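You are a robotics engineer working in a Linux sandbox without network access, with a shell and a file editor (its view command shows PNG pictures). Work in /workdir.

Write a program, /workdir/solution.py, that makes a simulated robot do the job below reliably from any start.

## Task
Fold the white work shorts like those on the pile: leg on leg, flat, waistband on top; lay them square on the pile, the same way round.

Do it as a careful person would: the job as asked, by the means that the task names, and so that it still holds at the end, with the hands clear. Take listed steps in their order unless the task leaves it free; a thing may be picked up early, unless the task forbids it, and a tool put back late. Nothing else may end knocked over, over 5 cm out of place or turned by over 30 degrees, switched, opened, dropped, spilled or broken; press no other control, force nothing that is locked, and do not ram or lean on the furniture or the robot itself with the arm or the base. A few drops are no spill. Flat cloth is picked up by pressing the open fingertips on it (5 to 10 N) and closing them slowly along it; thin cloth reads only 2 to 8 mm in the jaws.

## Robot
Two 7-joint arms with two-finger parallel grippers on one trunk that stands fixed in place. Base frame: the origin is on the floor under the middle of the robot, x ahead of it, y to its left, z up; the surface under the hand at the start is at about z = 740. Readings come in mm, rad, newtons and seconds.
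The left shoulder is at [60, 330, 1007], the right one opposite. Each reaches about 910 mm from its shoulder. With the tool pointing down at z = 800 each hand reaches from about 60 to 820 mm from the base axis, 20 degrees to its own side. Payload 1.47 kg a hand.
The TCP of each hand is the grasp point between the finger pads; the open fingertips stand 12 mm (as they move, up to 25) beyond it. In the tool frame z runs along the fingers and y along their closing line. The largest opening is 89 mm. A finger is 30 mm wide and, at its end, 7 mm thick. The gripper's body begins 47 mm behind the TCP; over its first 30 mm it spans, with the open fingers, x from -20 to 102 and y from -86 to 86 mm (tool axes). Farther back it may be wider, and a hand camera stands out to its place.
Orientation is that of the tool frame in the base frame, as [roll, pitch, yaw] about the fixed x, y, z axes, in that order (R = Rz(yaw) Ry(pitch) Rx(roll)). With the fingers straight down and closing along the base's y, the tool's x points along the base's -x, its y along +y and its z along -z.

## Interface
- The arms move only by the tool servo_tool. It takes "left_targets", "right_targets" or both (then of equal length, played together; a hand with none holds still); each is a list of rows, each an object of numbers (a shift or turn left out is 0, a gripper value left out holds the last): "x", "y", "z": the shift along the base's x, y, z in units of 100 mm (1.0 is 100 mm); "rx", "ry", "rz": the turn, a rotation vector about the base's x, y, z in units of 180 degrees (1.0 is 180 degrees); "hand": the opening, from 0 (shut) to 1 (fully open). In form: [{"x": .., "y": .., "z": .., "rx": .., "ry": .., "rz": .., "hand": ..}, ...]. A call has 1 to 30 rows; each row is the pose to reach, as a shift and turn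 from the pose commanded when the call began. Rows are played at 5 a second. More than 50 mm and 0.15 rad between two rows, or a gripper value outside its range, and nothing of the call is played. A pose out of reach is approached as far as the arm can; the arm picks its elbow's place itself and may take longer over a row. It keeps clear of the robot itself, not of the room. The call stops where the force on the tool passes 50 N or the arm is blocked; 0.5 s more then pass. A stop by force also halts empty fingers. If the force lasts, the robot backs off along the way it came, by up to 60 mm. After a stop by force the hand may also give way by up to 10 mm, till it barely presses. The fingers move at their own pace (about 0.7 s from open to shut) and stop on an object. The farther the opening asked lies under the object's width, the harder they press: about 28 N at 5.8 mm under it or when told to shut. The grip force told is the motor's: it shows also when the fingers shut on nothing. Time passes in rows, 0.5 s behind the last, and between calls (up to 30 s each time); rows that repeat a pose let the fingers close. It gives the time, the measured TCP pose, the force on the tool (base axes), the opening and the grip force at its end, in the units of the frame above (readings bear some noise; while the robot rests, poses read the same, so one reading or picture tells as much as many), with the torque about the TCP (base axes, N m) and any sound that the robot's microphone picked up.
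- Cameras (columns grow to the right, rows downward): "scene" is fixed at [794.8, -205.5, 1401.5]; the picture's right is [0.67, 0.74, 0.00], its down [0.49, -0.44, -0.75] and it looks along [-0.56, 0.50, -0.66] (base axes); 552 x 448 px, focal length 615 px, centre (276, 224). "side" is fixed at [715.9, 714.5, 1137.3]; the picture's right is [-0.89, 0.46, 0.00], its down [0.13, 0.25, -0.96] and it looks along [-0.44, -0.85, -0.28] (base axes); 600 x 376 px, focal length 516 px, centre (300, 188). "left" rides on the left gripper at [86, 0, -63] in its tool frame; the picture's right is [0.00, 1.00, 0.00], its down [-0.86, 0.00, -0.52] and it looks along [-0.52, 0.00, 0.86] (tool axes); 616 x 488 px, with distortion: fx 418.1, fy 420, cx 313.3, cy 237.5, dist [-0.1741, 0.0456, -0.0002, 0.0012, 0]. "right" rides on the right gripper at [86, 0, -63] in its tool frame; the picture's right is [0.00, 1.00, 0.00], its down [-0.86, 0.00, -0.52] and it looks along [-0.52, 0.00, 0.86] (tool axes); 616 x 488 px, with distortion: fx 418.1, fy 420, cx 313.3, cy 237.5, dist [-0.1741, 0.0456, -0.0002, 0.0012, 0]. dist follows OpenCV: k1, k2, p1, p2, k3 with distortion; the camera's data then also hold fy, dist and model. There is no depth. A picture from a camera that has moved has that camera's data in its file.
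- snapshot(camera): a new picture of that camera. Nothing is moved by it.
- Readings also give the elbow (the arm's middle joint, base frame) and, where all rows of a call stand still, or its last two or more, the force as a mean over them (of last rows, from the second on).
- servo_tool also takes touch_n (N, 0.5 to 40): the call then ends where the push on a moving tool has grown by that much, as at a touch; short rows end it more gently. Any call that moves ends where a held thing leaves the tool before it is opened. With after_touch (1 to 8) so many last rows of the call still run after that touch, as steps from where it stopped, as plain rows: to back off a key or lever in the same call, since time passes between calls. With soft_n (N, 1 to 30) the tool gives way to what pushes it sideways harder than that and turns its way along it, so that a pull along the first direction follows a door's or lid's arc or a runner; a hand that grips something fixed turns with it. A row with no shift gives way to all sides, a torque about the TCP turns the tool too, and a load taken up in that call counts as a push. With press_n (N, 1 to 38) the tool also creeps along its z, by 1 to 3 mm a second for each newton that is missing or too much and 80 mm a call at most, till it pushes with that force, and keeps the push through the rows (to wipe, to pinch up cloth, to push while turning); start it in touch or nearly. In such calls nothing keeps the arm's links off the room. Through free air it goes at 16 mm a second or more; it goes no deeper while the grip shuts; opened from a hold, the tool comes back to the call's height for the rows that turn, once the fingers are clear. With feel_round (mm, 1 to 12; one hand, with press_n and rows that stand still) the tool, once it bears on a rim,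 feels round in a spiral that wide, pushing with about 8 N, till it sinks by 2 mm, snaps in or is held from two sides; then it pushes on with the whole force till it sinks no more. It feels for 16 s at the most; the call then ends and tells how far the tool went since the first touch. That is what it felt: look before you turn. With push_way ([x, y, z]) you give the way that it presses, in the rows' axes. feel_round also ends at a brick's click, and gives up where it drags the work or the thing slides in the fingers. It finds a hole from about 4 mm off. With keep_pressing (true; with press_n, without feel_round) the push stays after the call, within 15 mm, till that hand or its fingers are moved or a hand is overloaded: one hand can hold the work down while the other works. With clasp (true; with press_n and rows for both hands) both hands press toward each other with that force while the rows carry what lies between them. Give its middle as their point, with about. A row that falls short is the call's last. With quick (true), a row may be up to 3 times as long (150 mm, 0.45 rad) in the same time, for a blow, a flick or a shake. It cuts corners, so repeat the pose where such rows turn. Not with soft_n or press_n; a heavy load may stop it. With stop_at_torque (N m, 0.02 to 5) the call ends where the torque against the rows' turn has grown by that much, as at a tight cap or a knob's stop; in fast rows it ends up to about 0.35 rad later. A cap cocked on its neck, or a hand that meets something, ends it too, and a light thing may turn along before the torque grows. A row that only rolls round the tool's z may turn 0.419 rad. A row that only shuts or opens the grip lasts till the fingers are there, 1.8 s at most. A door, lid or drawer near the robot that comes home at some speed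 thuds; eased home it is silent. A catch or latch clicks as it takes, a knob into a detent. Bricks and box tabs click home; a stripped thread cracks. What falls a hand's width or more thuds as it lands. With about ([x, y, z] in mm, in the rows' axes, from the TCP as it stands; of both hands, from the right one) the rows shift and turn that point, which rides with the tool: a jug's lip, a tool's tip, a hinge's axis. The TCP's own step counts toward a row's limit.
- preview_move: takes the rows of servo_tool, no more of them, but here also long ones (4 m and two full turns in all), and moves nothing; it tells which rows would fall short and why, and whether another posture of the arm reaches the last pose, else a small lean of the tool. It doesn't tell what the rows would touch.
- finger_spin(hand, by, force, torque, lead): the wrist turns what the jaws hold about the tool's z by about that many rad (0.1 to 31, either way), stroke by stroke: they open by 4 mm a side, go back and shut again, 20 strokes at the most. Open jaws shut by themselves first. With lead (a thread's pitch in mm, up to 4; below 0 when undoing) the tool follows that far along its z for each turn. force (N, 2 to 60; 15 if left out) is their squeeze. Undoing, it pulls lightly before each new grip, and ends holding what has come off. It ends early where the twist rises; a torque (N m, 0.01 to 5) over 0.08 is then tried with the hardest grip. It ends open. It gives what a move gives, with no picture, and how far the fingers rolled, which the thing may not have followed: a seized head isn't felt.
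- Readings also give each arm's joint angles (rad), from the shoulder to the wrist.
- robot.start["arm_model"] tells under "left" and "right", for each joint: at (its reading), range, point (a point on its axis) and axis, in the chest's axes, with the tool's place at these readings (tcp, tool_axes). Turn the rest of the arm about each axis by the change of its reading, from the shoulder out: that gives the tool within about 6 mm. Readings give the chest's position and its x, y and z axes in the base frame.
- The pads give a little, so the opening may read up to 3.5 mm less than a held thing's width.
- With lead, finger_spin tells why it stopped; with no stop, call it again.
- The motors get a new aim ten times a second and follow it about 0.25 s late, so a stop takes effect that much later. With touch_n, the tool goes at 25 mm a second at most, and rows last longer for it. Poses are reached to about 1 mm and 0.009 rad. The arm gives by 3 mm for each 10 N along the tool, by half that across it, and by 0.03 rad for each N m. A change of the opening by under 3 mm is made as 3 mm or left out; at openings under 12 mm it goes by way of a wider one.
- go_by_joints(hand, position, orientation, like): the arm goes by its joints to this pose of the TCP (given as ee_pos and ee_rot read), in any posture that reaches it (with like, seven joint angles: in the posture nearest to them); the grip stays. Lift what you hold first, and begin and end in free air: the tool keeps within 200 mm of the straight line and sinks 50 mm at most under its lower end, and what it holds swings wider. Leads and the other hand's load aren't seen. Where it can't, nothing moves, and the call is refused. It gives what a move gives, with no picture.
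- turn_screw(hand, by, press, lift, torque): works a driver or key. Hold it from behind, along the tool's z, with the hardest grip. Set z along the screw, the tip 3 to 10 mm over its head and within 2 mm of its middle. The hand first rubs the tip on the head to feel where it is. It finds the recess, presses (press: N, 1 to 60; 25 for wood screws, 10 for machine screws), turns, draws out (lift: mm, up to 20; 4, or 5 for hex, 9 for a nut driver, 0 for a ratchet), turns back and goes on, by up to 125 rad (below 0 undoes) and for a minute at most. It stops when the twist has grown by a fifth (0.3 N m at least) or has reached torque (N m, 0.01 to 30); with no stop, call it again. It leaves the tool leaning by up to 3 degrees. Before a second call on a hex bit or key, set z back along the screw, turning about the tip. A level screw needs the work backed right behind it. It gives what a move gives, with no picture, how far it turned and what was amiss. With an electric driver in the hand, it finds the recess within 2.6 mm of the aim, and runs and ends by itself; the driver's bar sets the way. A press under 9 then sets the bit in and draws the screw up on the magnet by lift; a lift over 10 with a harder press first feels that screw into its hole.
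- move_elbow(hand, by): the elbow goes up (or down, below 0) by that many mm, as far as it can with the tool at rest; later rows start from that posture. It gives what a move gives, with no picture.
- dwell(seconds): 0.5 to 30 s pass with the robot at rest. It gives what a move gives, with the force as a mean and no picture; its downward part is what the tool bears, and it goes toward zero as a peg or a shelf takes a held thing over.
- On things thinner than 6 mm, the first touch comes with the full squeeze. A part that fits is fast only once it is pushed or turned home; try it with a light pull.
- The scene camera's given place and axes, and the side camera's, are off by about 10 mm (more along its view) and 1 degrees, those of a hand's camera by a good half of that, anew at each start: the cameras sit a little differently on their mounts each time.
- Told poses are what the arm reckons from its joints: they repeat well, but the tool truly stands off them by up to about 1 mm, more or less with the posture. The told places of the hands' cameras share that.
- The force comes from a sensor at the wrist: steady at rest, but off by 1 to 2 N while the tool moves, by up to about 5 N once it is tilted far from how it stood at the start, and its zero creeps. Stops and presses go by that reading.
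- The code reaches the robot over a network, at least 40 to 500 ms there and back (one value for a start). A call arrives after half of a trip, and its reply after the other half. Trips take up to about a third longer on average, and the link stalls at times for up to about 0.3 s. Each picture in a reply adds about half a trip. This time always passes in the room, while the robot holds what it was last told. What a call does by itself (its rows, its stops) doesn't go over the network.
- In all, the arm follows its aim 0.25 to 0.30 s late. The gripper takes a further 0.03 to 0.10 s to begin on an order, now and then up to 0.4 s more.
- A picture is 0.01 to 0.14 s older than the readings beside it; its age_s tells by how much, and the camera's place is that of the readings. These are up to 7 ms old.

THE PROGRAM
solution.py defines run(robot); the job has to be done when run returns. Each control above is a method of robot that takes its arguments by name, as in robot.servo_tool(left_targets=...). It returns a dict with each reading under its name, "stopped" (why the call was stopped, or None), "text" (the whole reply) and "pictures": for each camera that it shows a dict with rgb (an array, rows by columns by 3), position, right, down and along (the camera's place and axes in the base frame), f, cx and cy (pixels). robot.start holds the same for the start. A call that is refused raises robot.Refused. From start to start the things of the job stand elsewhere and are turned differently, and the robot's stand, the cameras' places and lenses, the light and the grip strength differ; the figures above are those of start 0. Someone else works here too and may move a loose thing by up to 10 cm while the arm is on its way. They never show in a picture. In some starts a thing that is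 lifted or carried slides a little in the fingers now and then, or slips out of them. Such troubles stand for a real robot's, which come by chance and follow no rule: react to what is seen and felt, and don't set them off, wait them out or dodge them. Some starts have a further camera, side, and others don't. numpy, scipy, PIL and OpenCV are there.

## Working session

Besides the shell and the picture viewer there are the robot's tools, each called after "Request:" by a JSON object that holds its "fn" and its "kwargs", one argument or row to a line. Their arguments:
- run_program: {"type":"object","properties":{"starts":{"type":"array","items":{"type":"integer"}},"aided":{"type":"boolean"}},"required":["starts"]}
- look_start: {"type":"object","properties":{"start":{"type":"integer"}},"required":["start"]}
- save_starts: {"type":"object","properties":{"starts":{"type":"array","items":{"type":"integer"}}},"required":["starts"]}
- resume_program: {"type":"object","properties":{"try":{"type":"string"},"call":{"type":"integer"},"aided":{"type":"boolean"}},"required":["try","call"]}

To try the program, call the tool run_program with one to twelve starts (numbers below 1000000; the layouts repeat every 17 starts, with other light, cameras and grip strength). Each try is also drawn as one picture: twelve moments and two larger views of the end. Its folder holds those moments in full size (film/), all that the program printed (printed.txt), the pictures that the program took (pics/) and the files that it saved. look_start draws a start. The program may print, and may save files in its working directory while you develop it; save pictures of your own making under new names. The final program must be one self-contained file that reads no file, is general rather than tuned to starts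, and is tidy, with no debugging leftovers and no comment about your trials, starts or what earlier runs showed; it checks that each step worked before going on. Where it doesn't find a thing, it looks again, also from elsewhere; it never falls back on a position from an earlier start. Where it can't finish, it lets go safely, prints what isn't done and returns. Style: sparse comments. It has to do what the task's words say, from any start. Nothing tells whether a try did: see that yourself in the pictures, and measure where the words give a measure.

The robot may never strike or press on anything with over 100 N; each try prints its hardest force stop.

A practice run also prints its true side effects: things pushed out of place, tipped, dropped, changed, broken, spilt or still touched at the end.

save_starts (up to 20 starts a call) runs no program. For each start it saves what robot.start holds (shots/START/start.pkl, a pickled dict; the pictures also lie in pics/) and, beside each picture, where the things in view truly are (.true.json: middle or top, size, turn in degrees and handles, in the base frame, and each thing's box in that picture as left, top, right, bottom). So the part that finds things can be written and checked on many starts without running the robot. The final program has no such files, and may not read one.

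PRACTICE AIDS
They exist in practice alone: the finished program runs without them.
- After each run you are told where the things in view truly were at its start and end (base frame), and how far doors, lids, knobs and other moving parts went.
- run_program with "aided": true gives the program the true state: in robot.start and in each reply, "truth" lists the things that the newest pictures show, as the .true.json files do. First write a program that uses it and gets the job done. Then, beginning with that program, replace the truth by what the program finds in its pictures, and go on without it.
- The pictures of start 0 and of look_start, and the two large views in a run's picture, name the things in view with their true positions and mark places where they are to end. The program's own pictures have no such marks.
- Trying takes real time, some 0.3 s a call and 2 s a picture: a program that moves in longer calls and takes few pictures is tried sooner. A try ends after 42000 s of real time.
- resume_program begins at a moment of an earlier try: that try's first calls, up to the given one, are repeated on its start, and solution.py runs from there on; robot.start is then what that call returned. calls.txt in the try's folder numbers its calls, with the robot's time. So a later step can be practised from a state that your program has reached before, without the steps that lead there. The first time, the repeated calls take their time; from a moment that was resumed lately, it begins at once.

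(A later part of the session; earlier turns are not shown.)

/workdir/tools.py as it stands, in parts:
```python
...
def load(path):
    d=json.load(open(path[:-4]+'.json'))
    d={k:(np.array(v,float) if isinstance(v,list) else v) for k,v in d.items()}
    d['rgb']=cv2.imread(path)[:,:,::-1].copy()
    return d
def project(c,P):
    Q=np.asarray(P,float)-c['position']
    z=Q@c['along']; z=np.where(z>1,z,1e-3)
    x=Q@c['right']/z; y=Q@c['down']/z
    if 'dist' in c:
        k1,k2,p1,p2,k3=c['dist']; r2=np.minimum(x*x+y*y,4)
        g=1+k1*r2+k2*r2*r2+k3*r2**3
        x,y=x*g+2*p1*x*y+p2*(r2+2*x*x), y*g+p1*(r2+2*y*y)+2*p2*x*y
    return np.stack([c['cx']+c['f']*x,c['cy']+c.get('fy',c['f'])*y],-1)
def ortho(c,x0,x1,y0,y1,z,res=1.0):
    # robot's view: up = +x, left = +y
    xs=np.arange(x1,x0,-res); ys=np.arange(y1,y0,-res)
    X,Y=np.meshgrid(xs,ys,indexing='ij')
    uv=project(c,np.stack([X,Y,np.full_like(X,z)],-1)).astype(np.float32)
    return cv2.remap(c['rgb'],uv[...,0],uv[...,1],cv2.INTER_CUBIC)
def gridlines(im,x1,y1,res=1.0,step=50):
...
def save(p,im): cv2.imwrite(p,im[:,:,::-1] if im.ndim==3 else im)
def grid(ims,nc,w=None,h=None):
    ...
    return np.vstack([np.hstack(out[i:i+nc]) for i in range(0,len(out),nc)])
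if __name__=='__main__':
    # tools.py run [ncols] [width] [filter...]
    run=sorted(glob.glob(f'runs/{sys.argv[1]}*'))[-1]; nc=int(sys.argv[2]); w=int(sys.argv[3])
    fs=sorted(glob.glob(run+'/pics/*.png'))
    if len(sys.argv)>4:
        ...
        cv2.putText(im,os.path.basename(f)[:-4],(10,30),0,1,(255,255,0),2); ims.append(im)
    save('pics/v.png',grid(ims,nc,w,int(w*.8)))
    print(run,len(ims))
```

```bash
cd /workdir; ls runs/006_start0 runs/006_start0/pics runs/006_start1/pics; cat runs/006_start0/log.txt | cut -c1-220 | head -150
```

```text
runs/006_start0:
calls.txt
film
film.png
log.txt
pics
printed.txt
solution.py

runs/006_start0/pics:
000_left.json
000_left.png
000_right.json
000_right.png
000_scene.json
000_scene.png
000_side.json
000_side.png
005_left.json
005_left.png
006_right.json
006_right.png
018_right.json
018_right.png
032_left.json
032_left.png
044_left.json
044_left.png
053_right.json
053_right.png
055_scene.json
055_scene.png
056_side.json
056_side.png
058_scene.json
058_scene.png
059_side.json
059_side.png
065_left.json
065_left.png
066_scene.json
066_scene.png
067_side.json
067_side.png

runs/006_start1/pics:
000_left.json
000_left.png
000_right.json
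000_right.png
000_scene.json
000_scene.png
000_side.json
000_side.png
005_left.json
005_left.png
006_right.json
006_right.png
018_right.json
018_right.png
033_left.json
033_left.png
046_right.json
046_right.png
058_scene.json
058_scene.png
059_side.json
059_side.png
061_scene.json
061_scene.png
062_side.json
062_side.png
068_left.json
068_left.png
077_right.json
077_right.png
080_scene.json
080_scene.png
081_side.json
081_side.png
087_left.json
087_left.png
088_scene.json
088_scene.png
089_side.json
089_side.png
home t 4.6 real 10 
   l [399.3, 362.9, 1150.3, 0.0, 0.54, 0.0] F[-0.3, 0.5, 0.4] w88.9 g0.1 q[-0.1, -0.9, -0.0, 2.4, 0.0, 1.1, -0.1] 
   r [450.7, -105.0, 1025.1, 3.14, -0.0, 0.0] F[-0.2, 0.0, -0.2] w88.9 g0.1 q[0.5, -0.1, -0.0, 2.0, 0.0, 1.3, -2.6]
home t 8.2 real 19 
   l [399.8, 363.0, 1150.0, 0.0, 0.54, 0.0] F[-0.3, 1.0, 0.8] w88.9 g0.1 q[-0.1, -0.9, -0.0, 2.4, 0.0, 1.1, -0.1] 
   r [399.7, -363.0, 1149.9, -0.0, 0.54, -0.0] F[-0.3, -0.4, 0.5] w88.9 g0.0 q[-0.1, -0.9, -0.0, 2.4, 0.0, 1.1, -0.1]
 t 10.6 real 25 
   l [469.3, 530.5, 1122.5, 0.46, 0.49, 0.24] F[-0.4, -0.5, -0.3] w88.9 g0.1 q[-0.3, -0.5, -0.1, 2.3, -0.1, 0.8, 0.1] 
   r [454.4, 112.9, 1062.1, 0.84, 0.36, 0.41] F[-1.0, 0.2, -0.2] w88.9 g0.1 q[0.3, 0.0, 0.5, 2.0, 0.0, 0.6, -0.0]
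snap  ('left', 'right') {'own_corners': [[438.0, 168.0, 741.0], [410.0, 54.0, 741.0], [511.0, 9.0, 745.0], [578.0, 145.0, 743.0]], 'neck': [480.0, 65.0, 741.0], 'lies_open': 0.19, 'top_z': 860.0}
 t 13.2 real 33 
   l [469.8, 530.6, 1122.9, 0.46, 0.49, 0.23] F[-0.3, -0.4, -0.2] w88.9 g0.1 q[-0.3, -0.5, -0.1, 2.3, -0.1, 0.8, 0.1] 
   r [400.3, -361.0, 1150.6, 0.0, 0.54, 0.0] F[-0.6, -0.3, 0.1] w88.9 g0.0 q[-0.1, -0.9, -0.0, 2.4, 0.0, 1.1, -0.1]
over t 15.1 real 38 
   l [580.1, 143.9, 958.6, -1.57, 0.0, 0.0] F[0.0, -0.1, -0.2] w48.6 g0.0 q[0.2, 0.3, 0.2, 1.7, -0.1, 1.2, -1.2] 
   r [400.2, -361.4, 1150.5, 0.0, 0.54, 0.0] F[-0.2, -0.6, 0.1] w88.9 g0.0 q[-0.1, -0.9, -0.0, 2.4, 0.0, 1.1, -0.1]
down t 16.5 real 61 
   l [582.2, 145.4, 787.6, -1.57, 0.01, -0.01] F[-0.2, -0.4, 0.6] w48.6 g0.1 q[0.2, 0.5, 0.2, 1.9, -0.1, 0.7, -1.2] 
   r [400.2, -361.3, 1150.5, 0.0, 0.54, 0.0] F[-0.3, -0.4, 0.2] w88.9 g0.1 q[-0.1, -0.9, -0.0, 2.4, 0.0, 1.1, -0.1]
touch t 18.3 real 146 
   l [582.0, 145.7, 770.6, -1.57, -0.0, -0.01] F[0.1, -0.3, 2.1] w48.6 g0.2 q[0.2, 0.6, 0.2, 1.9, -0.1, 0.7, -1.2] 
   r [400.1, -361.1, 1150.6, 0.0, 0.54, 0.0] F[-0.5, -0.3, 0.2] w88.9 g0.0 q[-0.1, -0.9, -0.0, 2.4, 0.0, 1.1, -0.1]
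   ! stopped in row 6 (left hand): the force on the tool changed by as much as was asked; the commanded pose now lies on the row's line, as far along as the tool got
pinch t 20.1 real 225 
   l [581.0, 145.5, 768.3, -1.57, -0.0, -0.01] F[-2.4, 0.7, 6.2] w2.7 g28.1 q[0.2, 0.6, 0.2, 1.9, -0.1, 0.7, -1.2] 
   r [400.1, -361.2, 1150.6, 0.0, 0.54, 0.0] F[-0.5, -0.4, 0.1] w88.9 g0.0 q[-0.1, -0.9, -0.0, 2.4, 0.0, 1.1, -0.1]
lift t 24.9 real 367 
   l [440.3, -186.6, 1416.2, -1.2, 0.61, -0.83] F[-1.8, 2.4, 0.2] w2.7 g28.2 q[0.5, 0.2, 0.5, 1.1, -0.1, 0.9, -0.2] 
   r [400.4, -361.2, 1150.5, 0.0, 0.54, 0.0] F[-0.4, 0.0, 0.1] w88.9 g0.2 q[-0.1, -0.9, -0.0, 2.4, 0.0, 1.1, -0.1]
lay t 30.1 real 482 
   l [440.0, 449.9, 879.8, -1.19, 0.01, -0.5] F[-1.3, 1.0, 1.1] w2.7 g28.0 q[-0.1, 0.1, -0.5, 2.2, 0.5, 1.2, -2.0] 
   r [400.3, -361.2, 1150.5, 0.0, 0.54, 0.0] F[-0.4, -0.5, 0.0] w88.9 g0.1 q[-0.1, -0.9, -0.0, 2.4, 0.0, 1.1, -0.1]
 t 32.2 real 532 
   l [439.7, 449.0, 879.6, -1.19, 0.01, -0.5] F[-0.7, 0.8, 1.0] w2.7 g28.2 q[-0.1, 0.1, -0.5, 2.2, 0.5, 1.2, -2.0] 
   r [411.9, 40.0, 1062.5, 0.81, 0.37, 0.39] F[-0.6, 0.6, -0.4] w88.9 g0.0 q[0.4, -0.3, 0.4, 2.3, 0.2, 0.6, -0.2]
snap  ('right',) {'own_corners': [[464.0, 126.0, 741.0], [377.0, -166.0, 760.0], [557.0, 145.0, 769.0], [447.0, 437.0, 848.0]], 'neck': [512.0, 296.0, 745.0], 'lies_open': 0.46, 'top_z': 869.0}
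over t 33.7 real 566 
   l [439.5, 450.1, 880.0, -1.19, 0.01, -0.5] F[-1.0, 1.2, 0.8] w2.7 g28.2 q[-0.1, 0.1, -0.5, 2.2, 0.5, 1.2, -2.0] 
   r [546.8, 147.6, 912.5, 0.28, -0.0, 0.0] F[0.1, 0.4, 1.1] w48.6 g0.1 q[0.6, 0.9, 0.4, 0.9, -0.3, 1.4, 0.6]
down t 35.7 real 609 
   l [439.6, 450.0, 879.8, -1.19, 0.01, -0.5] F[-0.8, 1.5, 1.0] w2.7 g28.2 q[-0.1, 0.1, -0.5, 2.2, 0.5, 1.2, -2.0] 
   r [544.0, 149.3, 776.2, 0.3, 0.0, -0.0] F[-0.1, -0.2, -0.2] w48.6 g0.0 q[0.6, 1.0, 0.3, 1.1, -0.3, 1.1, 0.6]
touch t 37.1 real 645 
   l [439.6, 450.0, 879.8, -1.19, 0.01, -0.5] F[-0.6, 1.2, 0.9] w2.7 g27.6 q[-0.1, 0.1, -0.5, 2.2, 0.5, 1.2, -2.0] 
   r [545.5, 149.3, 766.8, 0.29, 0.0, -0.0] F[-0.1, 0.0, 1.8] w49.0 g0.9 q[0.6, 1.0, 0.3, 1.1, -0.3, 1.1, 0.6]
   ! stopped in row 4 (right hand): the force on the tool changed by as much as was asked; the commanded pose now lies on the row's line, as far along as the tool got
pinch t 39.1 real 698 
   l [439.4, 449.5, 879.5, -1.19, 0.01, -0.5] F[-0.3, -0.7, 0.2] w2.7 g28.0 q[-0.1, 0.1, -0.5, 2.2, 0.5, 1.2, -2.0] 
   r [544.4, 151.4, 767.9, 0.29, 0.0, 0.01] F[-1.8, 0.9, 6.8] w4.9 g18.0 q[0.6, 1.0, 0.3, 1.1, -0.3, 1.0, 0.6]
up t 42.7 real 781 
   l [310.5, 156.7, 1260.5, -1.57, 0.3, 0.0] F[0.6, -0.4, -0.8] w2.7 g28.3 q[0.1, -0.6, 0.3, 1.8, 0.1, 1.7, -1.2] 
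   r [311.2, -136.5, 1254.0, 0.0, 0.29, -0.01] F[0.1, 0.4, -1.7] w4.6 g17.7 q[0.4, -0.6, 0.3, 1.8, -0.0, 1.7, 0.6]
stretch t 44.3 real 817 
   l [309.7, 170.0, 1260.2, -1.57, 0.3, -0.0] F[-0.4, -3.5, -0.9] w2.7 g28.4 q[0.1, -0.7, 0.3, 1.8, 0.1, 1.7, -1.2] 
   r [310.4, -150.4, 1257.0, -0.0, 0.3, 0.0] F[-0.3, 3.2, -0.9] w4.9 g18.5 q[0.4, -0.6, 0.2, 1.8, -0.0, 1.7, 0.6]
   ! stopped in row 5 (left hand): the force on the tool changed by as much as was asked; the commanded pose now lies on the row's line, as far along as the tool got
layflat t 49.1 real 934 
   l [578.3, 169.6, 785.0, -1.57, 0.01, 0.01] F[-0.3, -1.1, 0.1] w2.7 g27.3 q[0.0, 0.5, 0.3, 1.9, -0.2, 0.7, -1.1] 
   r [577.9, -146.4, 784.7, -0.0, -0.0, -0.01] F[-0.5, 1.0, 0.0] w4.6 g17.4 q[0.2, 0.5, 0.1, 1.9, -0.1, 0.7, 0.4]
grip t 50.3 real 966 
   l [578.5, 170.3, 784.9, -1.57, 0.01, 0.01] F[0.0, -0.1, -0.2] w39.5 g0.1 q[0.0, 0.5, 0.3, 1.9, -0.2, 0.7, -1.1] 
   r [577.9, -146.4, 784.7, -0.0, -0.0, -0.01] F[-0.5, 0.0, 0.1] w39.5 g0.1 q[0.2, 0.5, 0.1, 1.9, -0.1, 0.7, 0.4]
off t 51.7 real 999 
   l [593.3, 194.1, 905.7, -1.57, 0.0, 0.0] F[-0.2, 0.1, -0.3] w39.5 g0.0 q[-0.0, 0.3, 0.3, 1.8, -0.1, 1.0, -1.2] 
   r [592.6, -171.4, 904.3, -0.0, 0.0, -0.01] F[0.0, 0.0, 0.1] w39.5 g0.0 q[0.2, 0.3, 0.1, 1.8, -0.1, 1.0, 0.3]
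look t 54.0 real 1043 
   l [395.4, 40.7, 1238.9, -0.72, 0.41, -0.35] F[-0.7, 0.8, 1.4] w88.9 g0.1 q[-0.0, -0.5, 0.5, 1.9, 0.4, 1.2, -0.3] 
   r [350.4, -461.4, 1149.5, 0.0, 0.54, -0.0] F[-0.8, -0.2, 0.4] w88.9 g0.0 q[-0.1, -1.0, -0.3, 2.4, -0.1, 1.2, -0.3]
snap flat ('left',) {'own_corners': [[163.0, 216.0, 739.0], [142.0, -216.0, 742.0], [590.0, -166.0, 767.0], [593.0, 173.0, 751.0]], 'neck': [596.0, -11.0, 742.0], 'lies_open': 0.85, 'top_z': 776.0}
over t 55.5 real 1074 
   l [586.0, 172.3, 911.9, -0.02, -0.0, -0.0] F[0.0, -1.4, 1.2] w48.6 g0.1 q[-0.2, 0.4, 0.5, 1.8, -0.2, 1.0, 0.4] 
   r [350.8, -462.2, 1149.3, 0.0, 0.54, -0.0] F[-0.6, -0.3, 0.1] w88.9 g0.1 q[-0.1, -1.0, -0.3, 2.4, -0.1, 1.2, -0.3]
down t 56.7 real 1095 
   l [585.0, 176.8, 777.3, -0.01, 0.01, 0.0] F[0.9, -0.3, 0.7] w48.6 g0.0 q[-0.1, 0.6, 0.4, 1.9, -0.3, 0.7, 0.5] 
   r [350.9, -461.8, 1148.9, 0.0, 0.54, -0.0] F[-0.7, -0.3, 0.0] w88.9 g0.2 q[-0.1, -1.0, -0.3, 2.4, -0.1, 1.2, -0.3]
touch t 58.2 real 1129 
   l [584.9, 176.9, 766.8, -0.01, 0.01, 0.0] F[0.3, 0.3, 1.2] w48.6 g0.4 q[-0.1, 0.6, 0.4, 1.9, -0.3, 0.7, 0.5] 
   r [350.9, -461.8, 1148.9, 0.0, 0.54, -0.0] F[-0.6, -0.4, 0.1] w88.9 g0.1 q[-0.1, -1.0, -0.3, 2.4, -0.1, 1.2, -0.3]
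   ! stopped in row 5 (left hand): the force on the tool changed by as much as was asked; the commanded pose now lies on the row's line, as far along as the tool got
pinch t 60.1 real 1182 
   l [585.5, 175.8, 767.7, -0.01, 0.0, -0.0] F[-0.2, 0.5, 6.3] w3.4 g9.8 q[-0.1, 0.6, 0.4, 1.9, -0.3, 0.7, 0.5] 
   r [350.9, -461.8, 1148.9, 0.0, 0.54, -0.0] F[-0.5, -0.3, 0.0] w88.9 g0.2 q[-0.1, -1.0, -0.3, 2.4, -0.1, 1.2, -0.3]
fold t 63.9 real 1277 
   l [581.2, -153.2, 783.0, -0.01, 0.03, -0.02] F[-1.1, 0.7, 0.7] w3.4 g9.5 q[0.6, 1.1, 0.4, 0.9, -0.4, 1.1, 0.9] 
   r [350.9, -461.7, 1149.0, 0.0, 0.54, -0.0] F[-0.4, -0.1, 0.3] w88.9 g0.1 q[-0.1, -1.0, -0.3, 2.4, -0.1, 1.2, -0.3]
grip t 65.8 real 1322 
   l [578.1, -155.7, 783.8, -0.01, 0.02, -0.02] F[-0.5, 0.0, 0.0] w40.3 g0.0 q[0.6, 1.1, 0.4, 0.9, -0.4, 1.1, 0.9] 
   r [351.0, -461.7, 1148.9, 0.0, 0.54, -0.0] F[-0.5, 0.0, 0.2] w88.9 g0.1 q[-0.1, -1.0, -0.3, 2.4, -0.1, 1.2, -0.3]
off t 67.2 real 1356 
   l [578.2, -185.4, 903.7, -0.01, 0.12, -0.11] F[-0.3, 0.4, 0.2] w40.3 g0.0 q[0.6, 1.0, 0.5, 0.9, -0.4, 1.2, 0.9] 
   r [351.0, -461.7, 1148.9, 0.0, 0.54, -0.0] F[-0.4, 0.0, 0.3] w88.9 g0.1 q[-0.1, -1.0, -0.3, 2.4, -0.1, 1.2, -0.3]
look t 69.3 real 1406 
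   l [415.1, -49.4, 1161.8, -0.82, 0.36, -0.39] F[-0.4, 1.0, 1.5] w88.5 g0.0 q[0.1, -0.3, 0.6, 1.9, 0.3, 0.9, -0.2] 
   r [349.1, -464.7, 1150.9, 0.0, 0.54, -0.0] F[-0.4, -0.1, -0.1] w88.9 g0.0 q[-0.1, -1.0, -0.3, 2.4, -0.1, 1.2, -0.3]
snap band folded ('left',) {'own_corners': [[301.0, 195.0, 741.0], [144.0, -216.0, 742.0], [595.0, -169.0, 760.0], [592.0, -157.0, 766.0]], 'neck': [604.0, -9.0, 742.0], 'lies_open': 0.57, 'top_z': 787.0}
over t 71.4 real 1453 
   l [594.0, -109.1, 913.1, 1.51, 0.0, -0.01] F[-0.2, -0.3, 1.7] w62.3 g0.2 q[0.5, 0.9, 0.4, 0.8, -0.3, 1.4, 2.3] 
   r [348.9, -464.7, 1150.8, 0.0, 0.54, -0.0] F[-0.8, -0.4, 0.0] w88.9 g0.0 q[-0.1, -1.0, -0.3, 2.4, -0.1, 1.2, -0.3]
down t 72.6 real 1478 
   l [593.7, -108.3, 777.0, 1.5, -0.0, 0.01] F[-0.1, -0.4, 1.1] w62.3 g0.1 q[0.5, 1.0, 0.3, 1.0, -0.3, 1.1, 2.3] 
   r [349.2, -464.3, 1150.5, 0.0, 0.54, -0.0] F[-0.7, -0.2, 0.1] w88.9 g0.1 q[-0.1, -1.0, -0.3, 2.4, -0.1, 1.2, -0.3]
touch t 74.0 real 1521 
   l [592.7, -108.6, 767.3, 1.5, -0.01, 0.01] F[-0.3, 0.4, 1.9] w62.7 g0.2 q[0.5, 1.1, 0.3, 1.0, -0.3, 1.1, 2.3] 
   r [349.2, -464.2, 1150.6, 0.0, 0.54, -0.0] F[-0.6, -0.3, 0.0] w88.9 g0.1 q[-0.1, -1.0, -0.3, 2.4, -0.1, 1.2, -0.3]
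   ! stopped in row 4 (left hand): the force on the tool changed by as much as was asked; the commanded pose now lies on the row's line, as far along as the tool got
pinch t 75.2 real 1563 
   l [594.6, -108.9, 774.2, 1.5, 0.0, -0.0] F[-1.8, 2.5, 10.7] w4.6 g28.4 q[0.5, 1.1, 0.3, 1.0, -0.3, 1.1, 2.3] 
   r [349.0, -464.2, 1150.6, 0.0, 0.54, -0.0] F[-0.7, -0.2, 0.0] w88.9 g0.0 q[-0.1, -1.0, -0.3, 2.4, -0.1, 1.2, -0.3]
hang t 78.4 real 1656 
   l [447.6, -107.8, 1280.6, 1.5, 0.34, -0.38] F[-0.6, 1.2, -1.6] w3.0 g28.0 q[0.4, 0.1, 0.5, 1.2, -0.1, 1.3, 2.4] 
   r [349.4, -464.3, 1150.5, 0.0, 0.54, -0.0] F[-0.2, -0.4, 0.4] w88.9 g0.1 q[-0.1, -1.0, -0.3, 2.4, -0.1, 1.2, -0.3]
 t 80.4 real 1703 
   l [447.7, -107.9, 1281.4, 1.5, 0.34, -0.38] F[-0.7, 1.1, -0.8] w2.7 g27.7 q[0.4, 0.1, 0.5, 1.2, -0.1, 1.3, 2.4] 
   r [250.1, -508.5, 1049.3, 1.2, 0.5, 1.4] F[-0.9, 1.6, -0.4] w88.9 g0.0 q[0.4, -1.5, -1.4, 2.3, 0.0, 1.7, -1.5]
snap  ('right',) {'own_corners': [[385.0, -129.0, 803.0], [540.0, -135.0, 742.0], [492.0, -39.0, 960.0], [472.0, -139.0, 1259.0]], 'neck': [490.0, -71.0, 1151.0], 'lies_open': 0.13, 'top_z': 1279.0}
above t 85.2 real 1822 
   l [617.2, 614.9, 1277.3, 1.64, 0.47, 0.24] F[-0.7, -0.7, -2.6] w2.7 g27.9 q[-0.3, 0.3, -0.3, 1.0, 0.1, 1.4, 1.1] 
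   r [250.1, -508.5, 1049.5, 1.2, 0.5, 1.4] F[-0.7, 1.7, -0.8] w88.9 g0.0 q[0.4, -1.5, -1.4, 2.3, 0.0, 1.7, -1.5]
snap  ('scene', 'side') {'own_corners': [[659.0, 587.0, 786.0], [697.0, 448.0, 743.0], [549.0, 705.0, 973.0], [637.0, 615.0, 1246.0]], 'neck': [598.0, 683.0, 1160.0], 'lies_open': 0.16, 'top_z': 1270.0}
legs t 88.6 real 1919 
   l [367.0, 600.1, 1058.9, 1.64, 0.0, -0.0] F[-0.2, 0.6, -1.1] w2.7 g27.3 q[-0.4, -0.3, -0.3, 2.0, -0.1, 1.4, 1.0] 
   r [250.1, -508.5, 1049.5, 1.2, 0.5, 1.4] F[-1.1, 1.4, -0.5] w88.9 g0.1 q[0.4, -1.5, -1.4, 2.3, 0.0, 1.7, -1.5]
snap  ('scene', 'side') {'own_corners': [[654.0, 590.0, 767.0], [697.0, 448.0, 743.0], [462.0, 689.0, 773.0], [383.0, 595.0, 1034.0]], 'neck': [389.0, 673.0, 942.0], 'lies_open': 0.31, 'top_z': 1047.0}
over t 91.5 real 2023 
   l [621.4, 615.8, 824.7, 1.64, -0.0, -0.0] F[-0.4, 0.3, -0.1] w2.7 g27.6 q[-0.3, 0.7, -0.2, 1.5, 0.2, 1.0, 1.1] 
   r [250.1, -508.5, 1049.5, 1.2, 0.5, 1.4] F[-1.0, 1.6, -0.5] w88.9 g0.1 q[0.4, -1.5, -1.4, 2.3, 0.0, 1.7, -1.5]
grip t 92.7 real 2069 
   l [621.6, 615.7, 825.5, 1.64, 0.0, -0.0] F[-0.2, 0.2, 0.0] w53.2 g0.1 q[-0.3, 0.7, -0.2, 1.5, 0.2, 1.0, 1.1] 
   r [250.1, -508.6, 1049.5, 1.2, 0.5, 1.4] F[-1.0, 1.4, -0.5] w88.9 g0.1 q[0.4, -1.5, -1.4, 2.3, 0.0, 1.7, -1.5]
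off t 94.7 real 2103 
   l [651.1, 617.2, 943.9, 1.64, 0.0, -0.0] F[0.3, 0.4, 0.2] w53.6 g0.2 q[-0.3, 0.7, -0.2, 1.1, 0.1, 1.3, 1.1] 
   r [250.1, -508.6, 1049.5, 1.2, 0.5, 1.4] F[-0.9, 1.6, -0.7] w88.9 g0.0 q[0.4, -1.5, -1.4, 2.3, 0.0, 1.7, -1.5]
look t 97.3 real 2109 
   l [471.2, 531.2, 1093.3, 0.46, 0.48, 0.24] F[-0.3, -0.3, -0.4] w88.9 g0.1 q[-0.3, -0.5, -0.1, 2.3, -0.1, 0.7, 0.1] 
   r [349.9, -462.6, 1150.2, 0.0, 0.54, 0.0] F[-0.4, -0.2, -0.1] w88.9 g0.1 q[-0.1, -1.0, -0.3, 2.4, -0.1, 1.2, -0.3]
snap end ('left',) {'own_corners': [[656.0, 591.0, 766.0], [697.0, 448.0, 743.0], [462.0, 692.0, 781.0], [608.0, 609.0, 798.0]], 'neck': [508.0, 690.0, 818.0], 'lies_open': 0.28, 'top_z': 843.0}
snap  ('scene', 'side') {'own_corners': [[656.0, 591.0, 766.0], [697.0, 448.0, 743.0], [462.0, 692.0, 781.0], [608.0, 609.0, 798.0]], 'neck': [508.0, 690.0, 818.0], 'lies_open': 0.28, 'top_z': 843.0}
```

View /workdir/runs/006_start0/film.png

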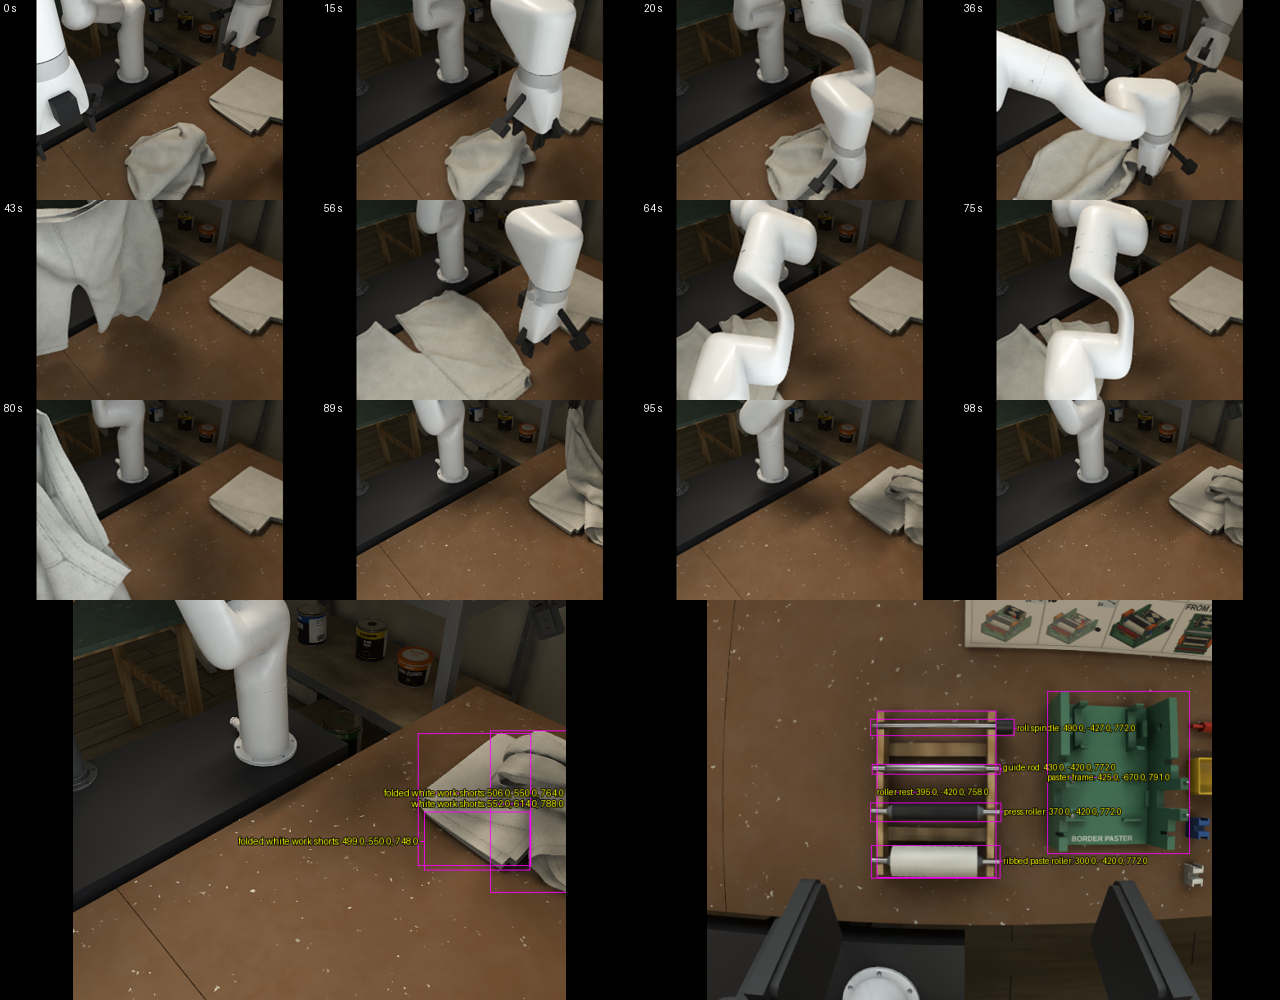

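```bash
cd /workdir && cat > stage.py <<'E'
import sys, glob, os, re, numpy as np, cv2
from tools import *
def handpics(run):
    return [f for f in sorted(glob.glob(run+'/pics/*.png')) if ('left' in f or 'right' in f) and not os.path.basename(f).startswith('000')]
def top(f, z=750, size=700, res=1.6):
    c=load(f); p=c['position']+c['along']*(z-c['position'][2])/c['along'][2]
    x1,y1=p[0]+size/2,p[1]+size/2
    return gridlines(ortho(c,x1-size,x1,y1-size,y1,z,res),x1,y1,res,100)
if __name__=='__main__':
    runs=sorted(glob.glob(f'runs/{sys.argv[1]}_*'),key=lambda s:int(s.split('start')[-1]))
    idx=int(sys.argv[2]); mode=sys.argv[3] if len(sys.argv)>3 else 'top'
    size=int(sys.argv[4]) if len(sys.argv)>4 else 700
    ims=[]
    for r in runs:
        fs=handpics(r)
        if idx>=len(fs): continue
        f=fs[idx]
        im=top(f,size=size,res=size/440) if mode=='top' else load(f)['rgb']
        cv2.putText(im,r.split('_')[-1]+' '+os.path.basename(f)[:-4],(60,50),0,.6,(255,0,255),2); ims.append(im)
    save('pics/v.png',grid(ims,4,440,440 if mode=='top' else 350))
E
python3 stage.py 006 3 && cp pics/v.png pics/a.png && python3 stage.py 006 4 && cp pics/v.png pics/b.png
```

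```text
(no output)
```

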